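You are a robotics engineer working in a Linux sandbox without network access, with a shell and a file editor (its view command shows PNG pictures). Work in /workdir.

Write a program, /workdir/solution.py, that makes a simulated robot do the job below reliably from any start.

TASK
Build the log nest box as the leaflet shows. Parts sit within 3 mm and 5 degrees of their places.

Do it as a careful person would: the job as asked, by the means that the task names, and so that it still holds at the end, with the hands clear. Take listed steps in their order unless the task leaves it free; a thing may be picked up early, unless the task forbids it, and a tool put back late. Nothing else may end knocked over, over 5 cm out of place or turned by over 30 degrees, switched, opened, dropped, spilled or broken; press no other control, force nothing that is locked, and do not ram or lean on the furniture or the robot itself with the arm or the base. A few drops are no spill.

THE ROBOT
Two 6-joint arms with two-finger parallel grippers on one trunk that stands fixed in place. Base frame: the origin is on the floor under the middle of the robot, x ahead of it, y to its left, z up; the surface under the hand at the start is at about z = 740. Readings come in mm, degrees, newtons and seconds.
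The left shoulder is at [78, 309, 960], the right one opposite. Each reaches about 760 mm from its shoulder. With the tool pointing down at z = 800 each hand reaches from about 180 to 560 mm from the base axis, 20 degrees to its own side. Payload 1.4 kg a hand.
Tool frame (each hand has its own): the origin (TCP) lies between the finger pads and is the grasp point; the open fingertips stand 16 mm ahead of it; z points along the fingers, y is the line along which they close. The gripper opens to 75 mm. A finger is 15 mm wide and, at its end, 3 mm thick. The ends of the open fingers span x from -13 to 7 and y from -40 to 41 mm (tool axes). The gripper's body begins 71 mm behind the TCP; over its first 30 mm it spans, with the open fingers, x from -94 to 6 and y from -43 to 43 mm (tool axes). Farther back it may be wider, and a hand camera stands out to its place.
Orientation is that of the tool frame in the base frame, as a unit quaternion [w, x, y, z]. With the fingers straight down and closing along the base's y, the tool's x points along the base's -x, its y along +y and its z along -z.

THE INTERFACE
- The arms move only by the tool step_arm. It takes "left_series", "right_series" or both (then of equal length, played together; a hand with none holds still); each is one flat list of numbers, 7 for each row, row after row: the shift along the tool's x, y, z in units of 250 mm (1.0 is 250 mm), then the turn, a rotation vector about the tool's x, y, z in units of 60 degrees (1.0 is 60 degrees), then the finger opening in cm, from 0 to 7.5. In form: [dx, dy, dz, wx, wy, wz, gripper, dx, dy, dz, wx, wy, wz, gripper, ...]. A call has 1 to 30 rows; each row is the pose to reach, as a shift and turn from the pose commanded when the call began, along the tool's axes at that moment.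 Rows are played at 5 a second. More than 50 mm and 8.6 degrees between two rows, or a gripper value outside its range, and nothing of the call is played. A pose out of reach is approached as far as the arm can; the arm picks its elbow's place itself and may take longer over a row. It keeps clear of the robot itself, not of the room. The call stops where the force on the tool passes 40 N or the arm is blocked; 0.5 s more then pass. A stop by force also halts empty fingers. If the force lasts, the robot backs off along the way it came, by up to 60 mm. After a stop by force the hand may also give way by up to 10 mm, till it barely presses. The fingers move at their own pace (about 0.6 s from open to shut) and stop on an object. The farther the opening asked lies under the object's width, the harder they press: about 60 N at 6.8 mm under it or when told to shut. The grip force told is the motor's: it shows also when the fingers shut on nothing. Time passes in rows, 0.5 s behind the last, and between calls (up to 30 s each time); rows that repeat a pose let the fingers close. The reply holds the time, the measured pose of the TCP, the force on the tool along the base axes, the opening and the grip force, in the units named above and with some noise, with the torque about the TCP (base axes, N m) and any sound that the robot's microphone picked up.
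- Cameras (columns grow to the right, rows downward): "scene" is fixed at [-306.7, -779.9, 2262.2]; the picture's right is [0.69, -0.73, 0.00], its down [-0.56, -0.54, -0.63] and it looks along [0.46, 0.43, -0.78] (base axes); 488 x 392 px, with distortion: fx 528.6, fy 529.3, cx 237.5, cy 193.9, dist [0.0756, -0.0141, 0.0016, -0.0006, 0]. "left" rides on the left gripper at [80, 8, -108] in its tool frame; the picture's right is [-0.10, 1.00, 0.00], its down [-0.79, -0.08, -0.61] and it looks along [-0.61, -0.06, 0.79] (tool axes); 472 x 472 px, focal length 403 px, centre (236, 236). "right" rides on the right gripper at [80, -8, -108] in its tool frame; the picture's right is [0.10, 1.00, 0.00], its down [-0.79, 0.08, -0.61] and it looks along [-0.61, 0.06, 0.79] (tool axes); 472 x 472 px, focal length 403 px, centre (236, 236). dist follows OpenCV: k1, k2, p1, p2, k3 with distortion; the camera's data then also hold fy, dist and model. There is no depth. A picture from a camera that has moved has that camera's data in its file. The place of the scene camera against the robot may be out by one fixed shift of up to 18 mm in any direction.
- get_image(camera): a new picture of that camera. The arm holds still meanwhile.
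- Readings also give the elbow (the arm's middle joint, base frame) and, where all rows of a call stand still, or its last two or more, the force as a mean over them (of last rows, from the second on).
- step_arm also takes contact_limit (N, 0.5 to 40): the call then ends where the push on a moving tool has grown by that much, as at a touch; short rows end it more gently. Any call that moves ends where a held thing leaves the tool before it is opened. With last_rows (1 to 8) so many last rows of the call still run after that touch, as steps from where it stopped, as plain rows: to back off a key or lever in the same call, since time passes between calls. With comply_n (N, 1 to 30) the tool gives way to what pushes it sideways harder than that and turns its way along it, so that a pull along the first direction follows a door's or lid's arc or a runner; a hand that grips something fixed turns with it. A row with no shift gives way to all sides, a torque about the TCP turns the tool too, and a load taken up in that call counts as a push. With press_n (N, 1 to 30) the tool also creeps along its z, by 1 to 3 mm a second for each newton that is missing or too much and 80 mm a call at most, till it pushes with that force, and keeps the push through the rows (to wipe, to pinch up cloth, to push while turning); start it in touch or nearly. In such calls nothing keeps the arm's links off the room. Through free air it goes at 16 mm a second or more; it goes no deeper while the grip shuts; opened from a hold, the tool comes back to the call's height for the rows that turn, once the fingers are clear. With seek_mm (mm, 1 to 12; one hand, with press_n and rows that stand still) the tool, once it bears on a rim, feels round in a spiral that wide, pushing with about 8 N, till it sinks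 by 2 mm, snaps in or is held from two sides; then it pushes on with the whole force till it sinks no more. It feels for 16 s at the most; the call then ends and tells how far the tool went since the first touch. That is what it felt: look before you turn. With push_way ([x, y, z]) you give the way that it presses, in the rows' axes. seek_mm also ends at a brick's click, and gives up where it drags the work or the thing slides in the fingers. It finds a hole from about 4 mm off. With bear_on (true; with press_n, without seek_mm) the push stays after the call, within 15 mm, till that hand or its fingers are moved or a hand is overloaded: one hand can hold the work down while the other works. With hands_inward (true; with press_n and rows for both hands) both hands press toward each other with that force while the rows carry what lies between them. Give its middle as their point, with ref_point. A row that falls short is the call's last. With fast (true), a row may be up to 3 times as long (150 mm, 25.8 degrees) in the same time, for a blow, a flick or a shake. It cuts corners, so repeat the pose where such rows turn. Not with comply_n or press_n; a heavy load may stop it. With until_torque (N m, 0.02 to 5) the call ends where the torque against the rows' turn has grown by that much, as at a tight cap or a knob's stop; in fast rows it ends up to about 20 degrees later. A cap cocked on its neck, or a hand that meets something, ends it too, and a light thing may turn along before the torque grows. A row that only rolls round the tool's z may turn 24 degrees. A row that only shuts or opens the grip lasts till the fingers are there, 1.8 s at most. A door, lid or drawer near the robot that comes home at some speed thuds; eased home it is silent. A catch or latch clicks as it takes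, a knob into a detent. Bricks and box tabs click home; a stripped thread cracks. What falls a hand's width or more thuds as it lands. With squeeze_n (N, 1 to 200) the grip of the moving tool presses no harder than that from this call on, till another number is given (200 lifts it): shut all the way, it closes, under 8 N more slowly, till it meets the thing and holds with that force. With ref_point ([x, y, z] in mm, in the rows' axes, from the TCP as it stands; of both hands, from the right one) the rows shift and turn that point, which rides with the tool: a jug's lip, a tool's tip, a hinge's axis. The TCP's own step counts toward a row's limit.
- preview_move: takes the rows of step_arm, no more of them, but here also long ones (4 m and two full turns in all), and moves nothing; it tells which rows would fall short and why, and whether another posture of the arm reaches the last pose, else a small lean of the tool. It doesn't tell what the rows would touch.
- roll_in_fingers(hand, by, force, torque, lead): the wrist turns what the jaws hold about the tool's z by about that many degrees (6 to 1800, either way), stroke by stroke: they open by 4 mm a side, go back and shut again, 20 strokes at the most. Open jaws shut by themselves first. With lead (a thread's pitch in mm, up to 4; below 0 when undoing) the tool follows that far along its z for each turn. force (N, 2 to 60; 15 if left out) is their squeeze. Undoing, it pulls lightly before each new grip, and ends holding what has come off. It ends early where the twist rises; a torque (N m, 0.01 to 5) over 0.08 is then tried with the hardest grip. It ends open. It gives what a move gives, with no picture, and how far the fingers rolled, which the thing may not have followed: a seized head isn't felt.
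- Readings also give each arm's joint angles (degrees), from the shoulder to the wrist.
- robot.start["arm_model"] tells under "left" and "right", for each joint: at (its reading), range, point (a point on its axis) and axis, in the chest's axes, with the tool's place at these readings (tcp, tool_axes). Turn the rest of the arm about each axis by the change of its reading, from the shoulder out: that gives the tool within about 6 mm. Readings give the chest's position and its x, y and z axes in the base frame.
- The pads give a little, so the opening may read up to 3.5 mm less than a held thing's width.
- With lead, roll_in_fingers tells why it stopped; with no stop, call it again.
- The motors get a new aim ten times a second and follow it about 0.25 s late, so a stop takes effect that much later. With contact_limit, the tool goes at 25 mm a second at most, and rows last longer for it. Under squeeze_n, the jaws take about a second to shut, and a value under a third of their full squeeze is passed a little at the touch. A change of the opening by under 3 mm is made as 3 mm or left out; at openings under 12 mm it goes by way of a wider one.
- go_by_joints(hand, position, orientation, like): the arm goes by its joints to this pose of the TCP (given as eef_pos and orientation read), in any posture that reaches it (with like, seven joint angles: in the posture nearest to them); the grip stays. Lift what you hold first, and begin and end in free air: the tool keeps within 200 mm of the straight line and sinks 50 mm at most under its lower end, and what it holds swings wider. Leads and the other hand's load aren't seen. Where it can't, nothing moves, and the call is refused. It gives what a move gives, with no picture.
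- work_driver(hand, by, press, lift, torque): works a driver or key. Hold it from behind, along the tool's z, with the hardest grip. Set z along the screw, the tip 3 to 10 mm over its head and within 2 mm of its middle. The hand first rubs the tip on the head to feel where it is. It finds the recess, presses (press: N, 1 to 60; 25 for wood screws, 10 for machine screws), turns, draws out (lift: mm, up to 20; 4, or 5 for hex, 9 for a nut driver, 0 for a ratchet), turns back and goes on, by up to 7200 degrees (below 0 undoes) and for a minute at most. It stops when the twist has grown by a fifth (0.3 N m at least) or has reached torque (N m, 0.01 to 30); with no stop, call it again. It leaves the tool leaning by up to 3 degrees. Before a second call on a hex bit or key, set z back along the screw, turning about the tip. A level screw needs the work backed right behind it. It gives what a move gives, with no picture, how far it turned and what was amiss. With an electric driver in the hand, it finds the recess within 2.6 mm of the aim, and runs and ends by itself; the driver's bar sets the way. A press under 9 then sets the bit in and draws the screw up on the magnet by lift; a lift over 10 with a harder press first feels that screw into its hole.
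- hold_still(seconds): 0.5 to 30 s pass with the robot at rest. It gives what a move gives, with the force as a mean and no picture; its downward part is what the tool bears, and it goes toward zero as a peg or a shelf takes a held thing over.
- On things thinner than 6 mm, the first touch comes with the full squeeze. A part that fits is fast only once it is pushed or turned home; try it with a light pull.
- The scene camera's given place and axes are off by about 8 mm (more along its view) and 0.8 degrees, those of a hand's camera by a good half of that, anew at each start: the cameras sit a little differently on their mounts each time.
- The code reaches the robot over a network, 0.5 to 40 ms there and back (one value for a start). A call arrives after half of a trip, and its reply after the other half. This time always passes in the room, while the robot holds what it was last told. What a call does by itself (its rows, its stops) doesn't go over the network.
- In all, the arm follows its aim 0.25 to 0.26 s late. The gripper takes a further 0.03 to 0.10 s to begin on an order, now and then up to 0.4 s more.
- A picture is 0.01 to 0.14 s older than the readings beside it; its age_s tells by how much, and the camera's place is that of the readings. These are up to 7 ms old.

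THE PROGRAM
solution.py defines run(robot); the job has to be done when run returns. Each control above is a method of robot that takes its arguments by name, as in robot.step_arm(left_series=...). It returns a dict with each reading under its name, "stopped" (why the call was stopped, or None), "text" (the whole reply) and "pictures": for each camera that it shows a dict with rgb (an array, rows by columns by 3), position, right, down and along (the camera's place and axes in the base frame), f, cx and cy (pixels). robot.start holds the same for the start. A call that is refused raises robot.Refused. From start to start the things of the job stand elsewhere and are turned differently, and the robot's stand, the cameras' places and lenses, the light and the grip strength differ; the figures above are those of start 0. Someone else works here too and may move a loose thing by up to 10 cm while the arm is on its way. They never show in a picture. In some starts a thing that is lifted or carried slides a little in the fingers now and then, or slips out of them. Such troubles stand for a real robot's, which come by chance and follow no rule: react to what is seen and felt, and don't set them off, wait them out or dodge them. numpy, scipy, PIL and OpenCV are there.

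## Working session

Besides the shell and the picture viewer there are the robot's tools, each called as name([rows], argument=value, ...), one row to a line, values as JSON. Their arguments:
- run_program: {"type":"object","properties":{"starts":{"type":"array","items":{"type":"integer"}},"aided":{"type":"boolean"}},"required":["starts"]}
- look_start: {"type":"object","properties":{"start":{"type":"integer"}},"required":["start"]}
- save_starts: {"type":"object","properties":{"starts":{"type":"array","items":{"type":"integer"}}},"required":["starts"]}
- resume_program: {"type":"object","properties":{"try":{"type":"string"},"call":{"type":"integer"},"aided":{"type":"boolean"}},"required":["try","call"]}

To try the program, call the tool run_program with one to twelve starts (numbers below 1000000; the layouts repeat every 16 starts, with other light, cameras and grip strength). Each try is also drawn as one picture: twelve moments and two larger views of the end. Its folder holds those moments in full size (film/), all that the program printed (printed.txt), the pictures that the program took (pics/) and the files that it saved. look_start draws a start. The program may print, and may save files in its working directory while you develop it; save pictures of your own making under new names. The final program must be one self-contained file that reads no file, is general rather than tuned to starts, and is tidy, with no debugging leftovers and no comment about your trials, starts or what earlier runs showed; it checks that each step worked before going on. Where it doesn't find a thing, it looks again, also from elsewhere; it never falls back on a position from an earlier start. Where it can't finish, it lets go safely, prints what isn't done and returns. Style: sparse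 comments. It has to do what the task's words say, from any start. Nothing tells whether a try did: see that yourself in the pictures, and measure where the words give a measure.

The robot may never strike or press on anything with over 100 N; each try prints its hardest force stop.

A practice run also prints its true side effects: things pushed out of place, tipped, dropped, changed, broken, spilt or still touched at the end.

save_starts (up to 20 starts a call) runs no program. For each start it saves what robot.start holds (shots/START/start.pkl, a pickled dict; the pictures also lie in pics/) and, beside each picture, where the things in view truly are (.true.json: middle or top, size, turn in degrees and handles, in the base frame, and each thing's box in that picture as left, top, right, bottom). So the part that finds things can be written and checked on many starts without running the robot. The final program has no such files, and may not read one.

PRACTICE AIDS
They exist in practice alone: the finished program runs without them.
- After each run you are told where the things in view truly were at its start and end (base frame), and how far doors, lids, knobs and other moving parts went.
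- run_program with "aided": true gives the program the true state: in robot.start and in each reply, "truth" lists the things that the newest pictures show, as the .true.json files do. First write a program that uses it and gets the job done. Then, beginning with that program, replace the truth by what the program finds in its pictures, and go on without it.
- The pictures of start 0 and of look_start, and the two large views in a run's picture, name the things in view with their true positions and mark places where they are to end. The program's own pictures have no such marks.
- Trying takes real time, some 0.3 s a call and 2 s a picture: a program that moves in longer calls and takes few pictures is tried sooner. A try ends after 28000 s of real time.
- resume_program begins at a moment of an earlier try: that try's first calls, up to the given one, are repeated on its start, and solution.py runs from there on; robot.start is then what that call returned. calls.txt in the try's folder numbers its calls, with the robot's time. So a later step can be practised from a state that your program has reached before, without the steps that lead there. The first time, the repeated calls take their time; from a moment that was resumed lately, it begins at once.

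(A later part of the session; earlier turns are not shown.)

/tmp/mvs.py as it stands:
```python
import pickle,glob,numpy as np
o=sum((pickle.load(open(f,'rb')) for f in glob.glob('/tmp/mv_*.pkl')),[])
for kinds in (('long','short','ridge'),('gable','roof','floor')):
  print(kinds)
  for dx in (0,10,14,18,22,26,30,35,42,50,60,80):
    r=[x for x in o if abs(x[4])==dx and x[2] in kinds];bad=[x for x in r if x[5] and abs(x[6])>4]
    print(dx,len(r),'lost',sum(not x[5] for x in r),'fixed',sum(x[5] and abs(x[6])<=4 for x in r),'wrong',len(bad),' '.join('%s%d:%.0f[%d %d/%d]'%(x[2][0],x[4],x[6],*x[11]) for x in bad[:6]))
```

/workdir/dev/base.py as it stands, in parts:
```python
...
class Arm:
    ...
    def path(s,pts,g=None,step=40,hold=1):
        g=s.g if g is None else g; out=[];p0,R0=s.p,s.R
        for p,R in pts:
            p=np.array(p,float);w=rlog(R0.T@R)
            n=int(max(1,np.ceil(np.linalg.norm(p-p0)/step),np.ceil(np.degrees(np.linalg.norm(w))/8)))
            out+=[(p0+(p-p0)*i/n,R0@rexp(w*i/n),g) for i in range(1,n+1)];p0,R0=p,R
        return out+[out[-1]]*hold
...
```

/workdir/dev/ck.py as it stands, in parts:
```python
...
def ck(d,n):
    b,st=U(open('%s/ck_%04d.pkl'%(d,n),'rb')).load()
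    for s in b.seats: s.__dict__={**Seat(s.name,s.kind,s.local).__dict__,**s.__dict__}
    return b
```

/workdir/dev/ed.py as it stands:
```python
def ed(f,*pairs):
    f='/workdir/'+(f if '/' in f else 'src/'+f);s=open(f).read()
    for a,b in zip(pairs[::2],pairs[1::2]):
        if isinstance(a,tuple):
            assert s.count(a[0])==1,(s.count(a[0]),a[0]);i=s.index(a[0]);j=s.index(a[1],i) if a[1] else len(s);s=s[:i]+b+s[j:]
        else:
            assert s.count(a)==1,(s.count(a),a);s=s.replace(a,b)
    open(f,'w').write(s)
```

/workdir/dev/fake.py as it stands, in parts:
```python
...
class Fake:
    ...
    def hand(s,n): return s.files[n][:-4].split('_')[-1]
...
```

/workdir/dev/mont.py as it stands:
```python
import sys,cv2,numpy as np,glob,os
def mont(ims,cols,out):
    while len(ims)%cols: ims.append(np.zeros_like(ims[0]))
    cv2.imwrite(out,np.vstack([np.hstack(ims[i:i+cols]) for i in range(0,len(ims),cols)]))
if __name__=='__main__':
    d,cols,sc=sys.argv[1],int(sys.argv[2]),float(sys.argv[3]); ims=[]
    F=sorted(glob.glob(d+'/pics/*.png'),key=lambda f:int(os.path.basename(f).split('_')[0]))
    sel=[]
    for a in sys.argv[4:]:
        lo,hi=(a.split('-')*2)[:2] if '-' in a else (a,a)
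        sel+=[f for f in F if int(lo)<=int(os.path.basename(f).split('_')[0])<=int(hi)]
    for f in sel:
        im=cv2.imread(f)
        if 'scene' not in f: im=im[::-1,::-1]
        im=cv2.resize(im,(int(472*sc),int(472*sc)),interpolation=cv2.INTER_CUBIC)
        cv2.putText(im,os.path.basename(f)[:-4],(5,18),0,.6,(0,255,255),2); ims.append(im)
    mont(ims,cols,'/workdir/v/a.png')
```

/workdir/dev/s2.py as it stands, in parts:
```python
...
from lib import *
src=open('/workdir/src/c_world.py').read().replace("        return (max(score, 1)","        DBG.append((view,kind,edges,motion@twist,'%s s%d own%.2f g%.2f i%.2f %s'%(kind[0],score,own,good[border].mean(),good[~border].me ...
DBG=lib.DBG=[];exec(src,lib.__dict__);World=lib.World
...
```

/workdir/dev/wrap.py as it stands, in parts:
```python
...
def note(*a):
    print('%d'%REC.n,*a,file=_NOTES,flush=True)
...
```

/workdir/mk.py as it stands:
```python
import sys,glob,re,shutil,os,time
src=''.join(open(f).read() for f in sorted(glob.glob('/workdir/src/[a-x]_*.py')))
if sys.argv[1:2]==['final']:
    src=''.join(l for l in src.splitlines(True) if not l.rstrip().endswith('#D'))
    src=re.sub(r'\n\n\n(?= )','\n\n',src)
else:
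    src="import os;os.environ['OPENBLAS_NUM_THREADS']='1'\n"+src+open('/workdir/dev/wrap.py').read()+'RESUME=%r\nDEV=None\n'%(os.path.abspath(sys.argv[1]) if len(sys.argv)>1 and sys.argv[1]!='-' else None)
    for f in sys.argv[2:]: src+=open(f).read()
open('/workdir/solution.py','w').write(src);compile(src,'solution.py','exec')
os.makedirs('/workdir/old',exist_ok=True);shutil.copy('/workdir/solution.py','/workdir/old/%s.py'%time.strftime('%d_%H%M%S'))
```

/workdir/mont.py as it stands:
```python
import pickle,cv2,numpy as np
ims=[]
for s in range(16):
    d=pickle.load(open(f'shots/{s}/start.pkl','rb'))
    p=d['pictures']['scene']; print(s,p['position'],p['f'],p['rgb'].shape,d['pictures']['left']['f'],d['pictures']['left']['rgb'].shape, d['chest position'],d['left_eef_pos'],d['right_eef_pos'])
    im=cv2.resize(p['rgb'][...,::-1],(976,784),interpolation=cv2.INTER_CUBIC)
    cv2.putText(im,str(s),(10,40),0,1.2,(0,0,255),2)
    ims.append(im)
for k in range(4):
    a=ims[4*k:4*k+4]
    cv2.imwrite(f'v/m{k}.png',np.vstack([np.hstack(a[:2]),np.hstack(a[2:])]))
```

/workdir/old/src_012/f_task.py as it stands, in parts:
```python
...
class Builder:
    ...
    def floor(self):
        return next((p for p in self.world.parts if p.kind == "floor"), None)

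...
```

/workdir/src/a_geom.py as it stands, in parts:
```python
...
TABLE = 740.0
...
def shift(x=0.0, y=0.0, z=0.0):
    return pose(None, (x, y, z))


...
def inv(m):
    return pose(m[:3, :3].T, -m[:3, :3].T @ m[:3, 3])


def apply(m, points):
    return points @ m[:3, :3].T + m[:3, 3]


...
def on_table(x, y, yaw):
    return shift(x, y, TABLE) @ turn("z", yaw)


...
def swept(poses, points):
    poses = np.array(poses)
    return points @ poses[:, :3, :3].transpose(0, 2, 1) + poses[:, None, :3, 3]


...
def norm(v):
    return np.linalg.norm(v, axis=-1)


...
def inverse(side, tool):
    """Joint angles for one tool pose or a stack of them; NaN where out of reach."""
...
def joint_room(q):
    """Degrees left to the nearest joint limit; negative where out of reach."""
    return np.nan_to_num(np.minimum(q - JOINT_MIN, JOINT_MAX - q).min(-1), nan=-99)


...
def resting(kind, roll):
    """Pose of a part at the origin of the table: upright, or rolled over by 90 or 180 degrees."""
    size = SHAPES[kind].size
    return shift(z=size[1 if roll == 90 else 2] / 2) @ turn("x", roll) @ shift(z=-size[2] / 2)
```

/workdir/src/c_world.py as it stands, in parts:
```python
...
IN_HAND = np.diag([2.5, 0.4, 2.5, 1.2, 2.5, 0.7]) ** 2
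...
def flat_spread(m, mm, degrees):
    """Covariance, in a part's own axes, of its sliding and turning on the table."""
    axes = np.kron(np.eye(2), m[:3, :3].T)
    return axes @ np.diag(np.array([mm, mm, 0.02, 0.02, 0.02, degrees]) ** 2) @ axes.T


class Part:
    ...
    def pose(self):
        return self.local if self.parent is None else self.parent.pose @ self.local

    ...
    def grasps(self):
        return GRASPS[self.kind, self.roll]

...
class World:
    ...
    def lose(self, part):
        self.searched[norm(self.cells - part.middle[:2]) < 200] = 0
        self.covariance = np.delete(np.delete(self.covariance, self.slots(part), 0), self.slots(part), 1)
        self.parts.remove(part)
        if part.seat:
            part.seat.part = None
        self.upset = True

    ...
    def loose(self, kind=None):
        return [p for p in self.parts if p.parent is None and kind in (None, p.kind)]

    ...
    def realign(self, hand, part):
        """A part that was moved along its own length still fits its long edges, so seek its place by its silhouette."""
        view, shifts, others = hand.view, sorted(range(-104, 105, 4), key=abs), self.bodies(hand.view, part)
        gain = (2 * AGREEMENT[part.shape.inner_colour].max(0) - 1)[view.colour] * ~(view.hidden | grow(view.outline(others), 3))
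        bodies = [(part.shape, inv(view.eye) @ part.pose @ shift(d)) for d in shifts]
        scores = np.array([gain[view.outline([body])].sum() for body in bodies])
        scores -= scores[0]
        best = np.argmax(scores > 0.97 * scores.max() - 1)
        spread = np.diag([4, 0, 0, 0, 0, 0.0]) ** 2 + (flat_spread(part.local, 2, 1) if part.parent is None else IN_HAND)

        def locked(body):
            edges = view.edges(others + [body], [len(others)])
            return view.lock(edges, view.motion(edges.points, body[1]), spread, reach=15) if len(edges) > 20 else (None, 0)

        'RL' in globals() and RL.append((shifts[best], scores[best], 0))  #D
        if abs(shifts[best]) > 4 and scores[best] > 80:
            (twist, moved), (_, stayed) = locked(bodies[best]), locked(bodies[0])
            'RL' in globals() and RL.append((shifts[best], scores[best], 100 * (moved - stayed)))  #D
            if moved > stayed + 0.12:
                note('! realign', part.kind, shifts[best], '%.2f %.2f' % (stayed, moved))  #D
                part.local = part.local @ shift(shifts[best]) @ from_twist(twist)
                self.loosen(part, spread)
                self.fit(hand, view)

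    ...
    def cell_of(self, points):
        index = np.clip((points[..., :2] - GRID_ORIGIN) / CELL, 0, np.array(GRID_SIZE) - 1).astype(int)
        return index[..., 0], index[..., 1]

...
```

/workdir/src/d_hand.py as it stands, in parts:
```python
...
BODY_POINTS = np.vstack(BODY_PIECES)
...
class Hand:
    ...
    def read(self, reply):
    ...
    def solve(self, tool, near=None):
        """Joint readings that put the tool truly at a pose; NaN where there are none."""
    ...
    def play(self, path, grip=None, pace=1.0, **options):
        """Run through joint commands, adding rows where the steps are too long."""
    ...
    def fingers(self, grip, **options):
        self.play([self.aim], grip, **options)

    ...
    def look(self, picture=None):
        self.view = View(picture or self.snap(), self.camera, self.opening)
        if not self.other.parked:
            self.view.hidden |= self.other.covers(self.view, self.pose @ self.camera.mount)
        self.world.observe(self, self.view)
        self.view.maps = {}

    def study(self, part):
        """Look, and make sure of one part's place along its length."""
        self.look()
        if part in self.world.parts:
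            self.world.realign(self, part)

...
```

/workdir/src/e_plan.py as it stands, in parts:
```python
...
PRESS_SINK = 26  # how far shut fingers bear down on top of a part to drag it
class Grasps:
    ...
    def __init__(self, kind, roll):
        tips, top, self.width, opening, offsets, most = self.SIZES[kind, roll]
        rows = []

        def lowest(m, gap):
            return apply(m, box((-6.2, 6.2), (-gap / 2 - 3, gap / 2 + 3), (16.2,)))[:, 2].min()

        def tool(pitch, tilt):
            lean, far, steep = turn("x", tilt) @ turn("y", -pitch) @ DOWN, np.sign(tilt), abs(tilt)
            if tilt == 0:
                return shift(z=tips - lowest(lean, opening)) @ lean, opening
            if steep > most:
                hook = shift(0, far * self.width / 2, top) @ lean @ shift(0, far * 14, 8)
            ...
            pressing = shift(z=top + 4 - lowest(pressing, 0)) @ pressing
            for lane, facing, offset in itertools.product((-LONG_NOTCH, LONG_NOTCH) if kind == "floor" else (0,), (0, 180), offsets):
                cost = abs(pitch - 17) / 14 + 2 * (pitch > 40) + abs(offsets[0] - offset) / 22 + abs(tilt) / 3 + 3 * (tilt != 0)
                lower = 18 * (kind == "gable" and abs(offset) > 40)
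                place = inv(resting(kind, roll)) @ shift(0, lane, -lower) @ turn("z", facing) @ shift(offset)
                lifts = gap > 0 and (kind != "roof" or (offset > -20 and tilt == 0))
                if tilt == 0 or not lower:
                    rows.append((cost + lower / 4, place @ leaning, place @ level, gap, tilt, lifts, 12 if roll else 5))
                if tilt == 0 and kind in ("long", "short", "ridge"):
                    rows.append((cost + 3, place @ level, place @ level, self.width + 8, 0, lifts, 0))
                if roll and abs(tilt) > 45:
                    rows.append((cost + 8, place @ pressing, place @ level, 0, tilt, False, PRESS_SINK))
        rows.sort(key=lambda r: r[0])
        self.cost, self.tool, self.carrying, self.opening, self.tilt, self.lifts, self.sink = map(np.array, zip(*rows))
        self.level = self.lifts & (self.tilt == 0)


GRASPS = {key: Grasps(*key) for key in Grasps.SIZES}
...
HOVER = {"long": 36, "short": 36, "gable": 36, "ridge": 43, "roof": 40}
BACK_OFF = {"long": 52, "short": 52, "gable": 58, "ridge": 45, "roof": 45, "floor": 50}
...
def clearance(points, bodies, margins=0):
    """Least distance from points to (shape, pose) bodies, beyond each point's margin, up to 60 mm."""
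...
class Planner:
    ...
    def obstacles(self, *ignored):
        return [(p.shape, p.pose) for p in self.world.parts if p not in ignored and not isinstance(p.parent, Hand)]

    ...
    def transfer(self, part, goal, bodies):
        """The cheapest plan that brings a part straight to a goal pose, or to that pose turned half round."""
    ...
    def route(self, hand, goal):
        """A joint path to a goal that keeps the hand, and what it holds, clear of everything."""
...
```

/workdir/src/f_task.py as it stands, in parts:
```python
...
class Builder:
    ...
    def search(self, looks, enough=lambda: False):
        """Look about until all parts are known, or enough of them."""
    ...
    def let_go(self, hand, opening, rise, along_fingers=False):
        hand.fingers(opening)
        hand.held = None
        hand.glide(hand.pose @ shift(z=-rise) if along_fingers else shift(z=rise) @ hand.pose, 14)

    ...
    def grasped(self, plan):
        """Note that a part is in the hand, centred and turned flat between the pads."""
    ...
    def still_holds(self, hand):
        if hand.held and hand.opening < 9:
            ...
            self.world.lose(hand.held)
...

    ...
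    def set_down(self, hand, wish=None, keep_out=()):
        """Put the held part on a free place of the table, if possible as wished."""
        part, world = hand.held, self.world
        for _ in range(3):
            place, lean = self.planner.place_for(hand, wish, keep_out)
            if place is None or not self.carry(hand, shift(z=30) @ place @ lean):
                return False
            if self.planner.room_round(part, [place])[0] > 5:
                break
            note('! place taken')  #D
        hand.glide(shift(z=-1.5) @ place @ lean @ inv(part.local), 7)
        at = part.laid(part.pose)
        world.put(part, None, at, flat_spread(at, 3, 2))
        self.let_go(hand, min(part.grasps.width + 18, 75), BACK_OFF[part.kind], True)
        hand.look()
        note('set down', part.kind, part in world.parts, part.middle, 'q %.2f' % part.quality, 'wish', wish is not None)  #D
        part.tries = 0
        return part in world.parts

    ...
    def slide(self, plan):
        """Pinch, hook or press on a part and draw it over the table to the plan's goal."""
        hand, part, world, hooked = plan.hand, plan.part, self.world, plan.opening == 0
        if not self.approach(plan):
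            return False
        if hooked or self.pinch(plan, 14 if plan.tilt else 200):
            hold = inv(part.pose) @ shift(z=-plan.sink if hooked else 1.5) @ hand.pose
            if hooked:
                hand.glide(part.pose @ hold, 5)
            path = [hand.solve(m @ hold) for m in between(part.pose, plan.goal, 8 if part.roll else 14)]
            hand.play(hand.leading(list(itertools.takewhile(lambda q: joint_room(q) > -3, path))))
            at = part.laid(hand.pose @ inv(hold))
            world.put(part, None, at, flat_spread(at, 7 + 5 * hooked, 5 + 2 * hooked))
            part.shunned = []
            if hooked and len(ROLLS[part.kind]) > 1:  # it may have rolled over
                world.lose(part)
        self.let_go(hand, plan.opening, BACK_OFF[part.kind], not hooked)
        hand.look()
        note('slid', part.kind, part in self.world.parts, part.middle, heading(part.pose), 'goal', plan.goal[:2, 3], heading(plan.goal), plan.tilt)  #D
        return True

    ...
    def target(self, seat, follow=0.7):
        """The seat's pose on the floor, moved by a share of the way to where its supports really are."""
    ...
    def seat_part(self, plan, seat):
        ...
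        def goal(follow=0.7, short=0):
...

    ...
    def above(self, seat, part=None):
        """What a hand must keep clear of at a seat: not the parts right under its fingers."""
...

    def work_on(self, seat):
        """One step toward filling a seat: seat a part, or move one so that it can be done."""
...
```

```bash
cd /workdir && python3 - <<'EOF'
import sys;sys.path.insert(0,'dev')
from ed import ed
ed('c_world.py','''        spread = np.diag([4, 0, 0, 0, 0, 0.0]) ** 2 + (flat_spread(part.local, 2, 1) if part.parent is None else IN_HAND)
''','''        spread, margin = (flat_spread(part.local, 2, 1), 0.025) if part.parent is None else (IN_HAND, 0.12)
        spread = spread + np.diag([4, 0, 0, 0, 0, 0.0]) ** 2
''','if moved > stayed + 0.12:\n                note(\'! realign','if moved > stayed + margin:\n                note(\'! realign')
EOF
time (python3 /tmp/mv.py 3 100 & python3 /tmp/mv.py 4 100; wait); rm /tmp/mv_[12].pkl; python3 /tmp/mvs.py
```

```text
('long', 'short', 'ridge')
0 156 lost 0 fixed 156 wrong 0 
10 58 lost 0 fixed 47 wrong 11 r10:10[-8 56/0] l10:9[-4 65/0] s-10:-5[0 0/0] l-10:-9[0 0/0] s-10:-7[0 0/0] l-10:-8[0 0/0]
14 58 lost 0 fixed 53 wrong 5 l14:11[0 0/0] l-14:-11[4 132/0] l14:10[0 0/0] l-14:-14[8 69/0] r-14:-12[0 0/0]
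18 51 lost 0 fixed 51 wrong 0 
22 47 lost 1 fixed 45 wrong 1 l-22:-5[16 2002/41]
26 62 lost 0 fixed 59 wrong 3 l-26:-5[20 1108/22] l26:5[-20 1225/20] r26:5[-20 1066/29]
30 47 lost 1 fixed 46 wrong 0 
35 55 lost 0 fixed 54 wrong 1 r-35:-8[24 1620/5]
42 72 lost 2 fixed 60 wrong 10 l42:4[-36 4049/30] l-42:-4[36 4474/30] l42:15[-32 4570/11] l-42:-4[36 8310/21] l-42:-42[32 1044/-2] s42:7[-32 836/16]
50 65 lost 4 fixed 54 wrong 7 l50:14[-40 5179/11] l50:16[-36 3996/10] l-50:-8[40 1193/7] l50:50[-40 1855/0] l50:17[-36 4673/9] l-50:-12[40 4430/8]
60 50 lost 6 fixed 41 wrong 3 l-60:-14[48 5816/11] l-60:7[60 1952/17] l-60:-60[48 1862/0]
80 59 lost 18 fixed 40 wrong 1 l-80:-18[68 2638/5]
('gable', 'roof', 'floor')
0 32 lost 0 fixed 32 wrong 0 
10 15 lost 1 fixed 8 wrong 6 g10:9[-4 39/0] g-10:-8[0 0/0] g-10:-7[0 0/0] g10:7[0 0/0] r10:9[0 0/0] g10:9[0 0/0]
14 13 lost 1 fixed 6 wrong 6 r14:13[0 0/0] g-14:-11[0 0/0] g-14:-10[0 0/0] g14:12[0 0/0] g14:10[0 0/0] g14:12[0 0/0]
18 11 lost 1 fixed 6 wrong 4 g18:15[0 0/0] g-18:-15[0 0/0] g-18:-15[0 0/0] g-18:-17[20 217/-1]
22 13 lost 3 fixed 10 wrong 0 
26 14 lost 3 fixed 11 wrong 0 
30 10 lost 3 fixed 7 wrong 0 
35 8 lost 2 fixed 6 wrong 0 
42 10 lost 5 fixed 4 wrong 1 g42:5[-36 1469/25]
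50 8 lost 6 fixed 2 wrong 0 
60 12 lost 10 fixed 2 wrong 0 
80 14 lost 12 fixed 1 wrong 1 g80:6[-76 4558/24]
real	3m42.389s
user	6m57.443s
sys	0m1.966s
```

```bash
cd /workdir && grep -h "" /dev/null; for f in runs/019_*/notes.txt runs/02[12]_*/notes.txt; do grep -H "set down" $f; done | python3 -c "
import sys,re,numpy as np
L=[(l,float(re.search(r' q ([\d.]+)',l)[1])) for l in sys.stdin]
print(len(L),np.percentile([q for _,q in L],[2,5,10,25,50]))
for l,q in L:
    if q<0.75 and 'True [' in l: print(l.strip()[5:].replace('/notes.txt',''))
" | cut -c1-120
```

```text
Traceback (most recent call last):
  File "<string>", line 3, in <module>
    L=[(l,float(re.search(r' q ([\d.]+)',l)[1])) for l in sys.stdin]
                ~~~~~~~~~~~~~~~~~~~~~~~~~~~^^^
TypeError: 'NoneType' object is not subscriptable
```

```bash
cd /workdir && for f in runs/019_*/notes.txt runs/02[12]_*/notes.txt; do grep -H "set down.* q " $f; done | python3 -c "
import sys,re,numpy as np
L=[(l,float(re.search(r' q ([\d.]+)',l)[1])) for l in sys.stdin]
print(len(L),np.percentile([q for _,q in L],[2,5,10,25,50]))
for l,q in L:
    if q<0.75 and 'True [' in l: print(l.strip()[5:].replace('/notes.txt',''))
" | cut -c1-120
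```

```text
224 [0.61   0.7415 0.813  0.87   0.9   ]
021_start123:62 set down ridge True [495.8 392.5 748.8] q 0.67 wish True
021_start132:504 set down long True [484.5 314.9 749. ] q 0.74 wish True
022_start112:130 set down long True [434.3 595.  754. ] q 0.59 wish False
022_start112:337 set down long True [461.3 325.6 754. ] q 0.61 wish False
022_start112:388 set down long True [473.4 314.4 754. ] q 0.61 wish False
022_start112:561 set down long True [463.7 313.4 754. ] q 0.61 wish True
022_start116:125 set down long True [545.9 345.  754. ] q 0.64 wish False
022_start116:237 set down long True [474.1 244.8 754. ] q 0.64 wish False
022_start121:75 set down ridge True [ 279.8 -610.5  748.8] q 0.64 wish True
```

```bash
cd /workdir && python3 - <<'EOF'
import sys;sys.path.insert(0,'dev')
from ed import ed
ed('f_task.py','''        self.let_go(hand, min(part.grasps.width + 18, 75), BACK_OFF[part.kind], True)
        hand.look()
''','''        self.let_go(hand, min(part.grasps.width + 18, 75), BACK_OFF[part.kind], True)
        hand.study(part)
        if part in world.parts and part.quality < 0.68:
            world.lose(part)
''')
EOF
cat > /tmp/reach.py <<'EOF'
import sys;sys.path.insert(0,'/workdir/dev')
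from lib import *
for kind,roll in (('long',0),('long',90),('gable',0),('gable',90),('short',0),('ridge',0),('roof',0)):
  g=GRASPS[kind,roll]
  for yaw in (90,70,45,0):
    res={}
    for r in range(560,830,4):
        at=on_table(78+r,309,yaw)@resting(kind,roll)
        ok=(joint_room(inverse(1,at@g.tool))>3)&(joint_room(inverse(1,at@g.tool@shift(z=-52)))>0)&(swept(at@g.tool,BODY_POINTS)[...,2].min(1)>TABLE+10)
        for name,m in (('level',g.level),('lift',g.lifts),('hook',(g.opening==0)&(g.sink!=PRESS_SINK)),('press',g.sink==PRESS_SINK)):
            if (ok&m).any(): res[name]=r
    print(kind,roll,yaw,res)
EOF
python3 /tmp/reach.py; cat dev/ck.py | head -30
```

```text
long 0 90 {'lift': 696, 'hook': 704}
long 0 70 {'lift': 716, 'hook': 720}
long 0 45 {'level': 636, 'lift': 736, 'hook': 732}
long 0 0 {'level': 692, 'lift': 692, 'hook': 664}
long 90 90 {'lift': 576, 'hook': 692, 'press': 736}
long 90 70 {'lift': 616, 'hook': 716, 'press': 764}
long 90 45 {'level': 656, 'lift': 688, 'hook': 736, 'press': 788}
long 90 0 {'level': 732, 'lift': 732, 'hook': 704, 'press': 712}
gable 0 90 {'lift': 700, 'hook': 708}
gable 0 70 {'lift': 720, 'hook': 724}
gable 0 45 {'level': 640, 'lift': 740, 'hook': 736}
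gable 0 0 {'level': 700, 'lift': 700, 'hook': 676}
gable 90 90 {'hook': 680, 'press': 740}
gable 90 70 {'hook': 684, 'press': 744}
gable 90 45 {'level': 616, 'lift': 616, 'hook': 680, 'press': 740}
gable 90 0 {'level': 664, 'lift': 664, 'hook': 640, 'press': 668}
short 0 90 {'lift': 696, 'hook': 704}
short 0 70 {'lift': 712, 'hook': 720}
short 0 45 {'level': 628, 'lift': 728, 'hook': 728}
short 0 0 {'level': 684, 'lift': 684, 'hook': 656}
ridge 0 90 {'lift': 656, 'hook': 700}
ridge 0 70 {'lift': 680, 'hook': 712}
ridge 0 45 {'level': 632, 'lift': 712, 'hook': 712}
ridge 0 0 {'level': 692, 'lift': 692, 'hook': 640}
roof 0 90 {'hook': 712}
roof 0 70 {'hook': 740}
roof 0 45 {'level': 616, 'lift': 616, 'hook': 776}
roof 0 0 {'level': 664, 'lift': 664, 'hook': 728}
import sys;sys.path.insert(0,'/workdir/dev')
from pre import *
def ck(d,n):
    b,st=U(open('%s/ck_%04d.pkl'%(d,n),'rb')).load()
    for s in b.seats: s.__dict__={**Seat(s.name,s.kind,s.local).__dict__,**s.__dict__}
    return b
```

```bash
cd /workdir && python3 - <<'EOF'
import sys;sys.path.insert(0,'dev')
from ed import ed
ed('e_plan.py','''                if tilt == 0 and kind in ("long", "short", "ridge"):''','''                if tilt == 0 and log:''','''                if roll and abs(tilt) > 45:''','''                if (roll or log) and abs(tilt) > 45:''','''        rows = []

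        def lowest''','''        rows, log = [], kind in ("long", "short", "ridge")

        def lowest''')
ed('f_task.py','8 if part.roll else 14)','14 if part.kind in ("floor", "roof") else 8)')
EOF
for f in runs/01[2-9]_*/notes.txt runs/02[12]_*/notes.txt; do awk -v f=$f '/INJECT/{inj=$1} /pinch width/{pw=$0} /DROPPED/{ if ($1-inj>4 || inj=="") print substr(f,6,13), $0, "|", pw}' $f; done | cut -c1-150; ls -d runs/01[2-9]_* runs/02[12]_* | wc -l; grep -l "left the tool" runs/020_*/calls.txt; head -5 runs/020_start100/calls.txt | cut -c1-200
```

```text
012_start3/no 321 DROPPED long [422.2 267.  901.1] | 318 pinch width 17.2 tilt 0 pitch 15
012_start3/no 404 DROPPED roof [ 561.8 -203.8  824.1] | 403 pinch width 13.6 tilt 0 pitch 27
013_start2/no 93 DROPPED long [446.9  88.3 799.3] | 92 pinch width 17.1 tilt 0 pitch 15
013_start2/no 466 DROPPED gable [407.7 397.  828. ] | 463 pinch width 17.4 tilt 0 pitch 15
013_start2/no 488 DROPPED gable [ 435.2 -202.6  884.3] | 483 pinch width 17.1 tilt 0 pitch 39
013_start5/no 401 DROPPED gable [378.6 343.8 915.5] | 398 pinch width 17.4 tilt 0 pitch 15
015_start11/n 54 DROPPED ridge [ 434.2 -331.3  778.5] | 51 pinch width 12.9 tilt 0 pitch 15
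015_start15/n 314 DROPPED long [453.7 304.4 799.1] | 313 pinch width 17.0 tilt 0 pitch 15
016_start25/n 294 DROPPED short [307.3 189.8 798.1] | 291 pinch width 17.0 tilt -28 pitch 15
017_start27/n 377 DROPPED gable [498.9 550.9 815.7] | 376 pinch width 17.4 tilt 0 pitch 15
019_start70/n 269 DROPPED long [559.2 144.7 901.8] | 266 pinch width 17.2 tilt 0 pitch 33
021_start115/ 85 DROPPED ridge [640.5 -75.3 878.9] | 82 pinch width 12.8 tilt 0 pitch 45
021_start115/ 334 DROPPED short [ 317.3 -302.9  802.4] | 333 pinch width 17.1 tilt 0 pitch 8
022_start127/ 194 DROPPED short [ 451.5 -325.4  800.3] | 193 pinch width 17.2 tilt 0 pitch 15
022_start127/ 386 DROPPED long [710.5 109.8 799.7] | 385 pinch width 25.2 tilt -40 pitch 8
80
1 0.9 s go_by_joints
2 2.1 s go_by_joints
3 3.8 s step_arm
4 3.8 s get_image
5 6.9 s step_arm
```

```bash
cd /workdir && cat > /tmp/inj4.py <<'EOF'

# beliefs shifted as if parts had been moved; one drop in transit
_S=int(_os.getcwd().split('start')[-1]);_R=np.random.default_rng(_S)
_names=['long log %d'%k for k in range(1,9)]+['short log %d'%k for k in range(1,7)]+['plain gable','holed gable','ridge log','roof']
_MOVE=set(_R.choice(_names[:14],5,replace=False))|set(_R.choice(_names[14:],2,replace=False));_INJ={_R.choice(_names[:17])}
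_wo=Builder.work_on
def _work_on(self,seat):
    if seat.name in _MOVE and self.world.loose(seat.kind):
        _MOVE.discard(seat.name);goal=self.target(seat)
        ps=[(pl.cost+norm(p.middle-self.floor.pose[:3,3])/70+p.tries,k) for k,p in enumerate(self.world.loose(seat.kind)) if not p.roll for pl in [self.planner.transfer(p,goal,self.above(seat,p))] if pl]
        if ps:
            p=self.world.loose(seat.kind)[min(ps)[1]];old=p.local
            for _ in range(60):
                a=_R.normal()*0.12+np.pi*_R.integers(2) if _R.random()<0.6 else _R.uniform(0,7);r=_R.uniform(15,90)
                new=old@shift(r*np.cos(a),r*np.sin(a))
                if clearance(apply(new,p.shape.skin),self.planner.obstacles(p))>12 and self.world.inland[self.world.cell_of(apply(new,p.shape.corners))].min()>15:
                    p.local=new
                    if self.planner.transfer(p,goal,self.above(seat,p)):
                        note('INJECT move',p.kind,old[:2,3],'along %.0f aside %.0f'%(r*np.cos(a),r*np.sin(a)));break
                    p.local=old
    return _wo(self,seat)
Builder.work_on=_work_on
_sp=Builder.seat_part
def _seat_part(self,plan,seat):
    if seat.name in _INJ:
        _INJ.discard(seat.name);hand=plan.hand
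        path=self.planner.route(hand,hand.solve(shift(z=HOVER[plan.part.kind])@plan.goal@inv(plan.part.local)))
        qs=np.vstack([np.linspace(a,b,int(np.abs(a-b).max()/3)+2) for a,b in zip([hand.joints]+path,path)])
        hand.play(qs[:max(2,int(len(qs)*_R.uniform(0.2,0.9)))],None,0.8)
        note('INJECT',seat.name,plan.part.middle,'from site %.0f'%norm((plan.part.pose-self.floor.pose)[:2,3]));hand.fingers(45);hand.fingers(0)
        if not self.still_holds(hand): return False
    return _sp(self,plan,seat)
Builder.seat_part=_seat_part
EOF
python3 mk.py - /tmp/inj4.py && cat dev/fake.py | head -40
```

```text
import sys;sys.path.insert(0,'/workdir/dev')
from lib import *
import lib
class Fake:
    """pictures of a final run with the readings that their files give"""
    def __init__(s,d):
        calls=[l.split() for l in open(d+'/calls.txt')];gi=[int(c[0]) for c in calls if c[3]=='get_image']
        s.files=dict(zip(gi,[p for p in sorted(glob.glob(d+'/pics/*.png')) if '/000_' not in p]));s.d=d
        s.start={'pictures':{}}
        for h in SIDE:
            r,p=s.load(d+'/pics/000_%s.png'%h,75);s.start.update(r);s.start['pictures'][h]=p
    def load(s,f,opening):
        h=f[:-4].split('_')[-1];p=json.load(open(f[:-4]+'.json'));p['rgb']=cv2.imread(f)[...,::-1].copy()
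        R=Rotation.from_matrix(np.array([p['right'],p['down'],p['along']]).T).as_matrix()
        t=pose(R,p['position'])@inv(Camera(SIDE[h]).drawing)
        return {h+'_orientation':np.roll(Rotation.from_matrix(t[:3,:3]).as_quat(),1),h+'_eef_pos':t[:3,3],h+'_gripper_width':opening},p
    def hand(s,n): return s.files[n][:-4].split('_')[-1]
def setup(d):
    F=Fake(d);b=Builder(F);H={h.name:h for h in b.hands}
    def goto(n,opening):
        h=H[F.hand(n)];r,p=F.load(F.files[n],opening);h.read(r);h.aim=h.joints-h.sag;h.lag*=0;return h,p
    for name,h in H.items():
        n=min(k for k in F.files if F.hand(k)==name);_,p=goto(n,75)
        h.camera.calibrate([(View(q,h.camera,75),75) for q in (F.start['pictures'][name],p)])
    return F,b,H,goto
```

```bash
cd /workdir && cat > /tmp/t.py <<'EOF'
import sys;sys.path.insert(0,'/workdir/dev')
from ck import *
import lib,os
os.chdir('runs/022_start125')
b=ck('.',98)
lib._os=os;Builder.work_on=lambda s,seat:None;Builder.seat_part=lambda *a:None
exec(open('/tmp/inj4.py').read(),lib.__dict__)
for s in b.seats[3:6]:
    lib._MOVE.add(s.name);t=time.time();b.work_on(s);print(s.name,time.time()-t)
seat=b.seats[3];p=b.world.loose(seat.kind)[0];plan=b.planner.transfer(p,b.target(seat),b.above(seat,p));h=plan.hand
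b.grasped(plan);p.local=inv(plan.tool);h.play=lambda q,*a,**k:print('play',np.shape(q));h.fingers=lambda *a:None;lib._INJ.add(seat.name);b.seat_part(plan,seat)
EOF
python3 /tmp/t.py 2>&1 | tail
```

```text
INJECT move short [ 408.96 -198.28] along -15 aside 19
short log 2 0.12010645866394043
INJECT move long [466.57 279.65] along 13 aside -29
long log 3 0.2044358253479004
INJECT move long [438.36 265.6 ] along -7 aside 18
long log 4 0.20582294464111328
play (6, 6)
INJECT short log 2 [483.49  48.03 825.98] from site 59
```

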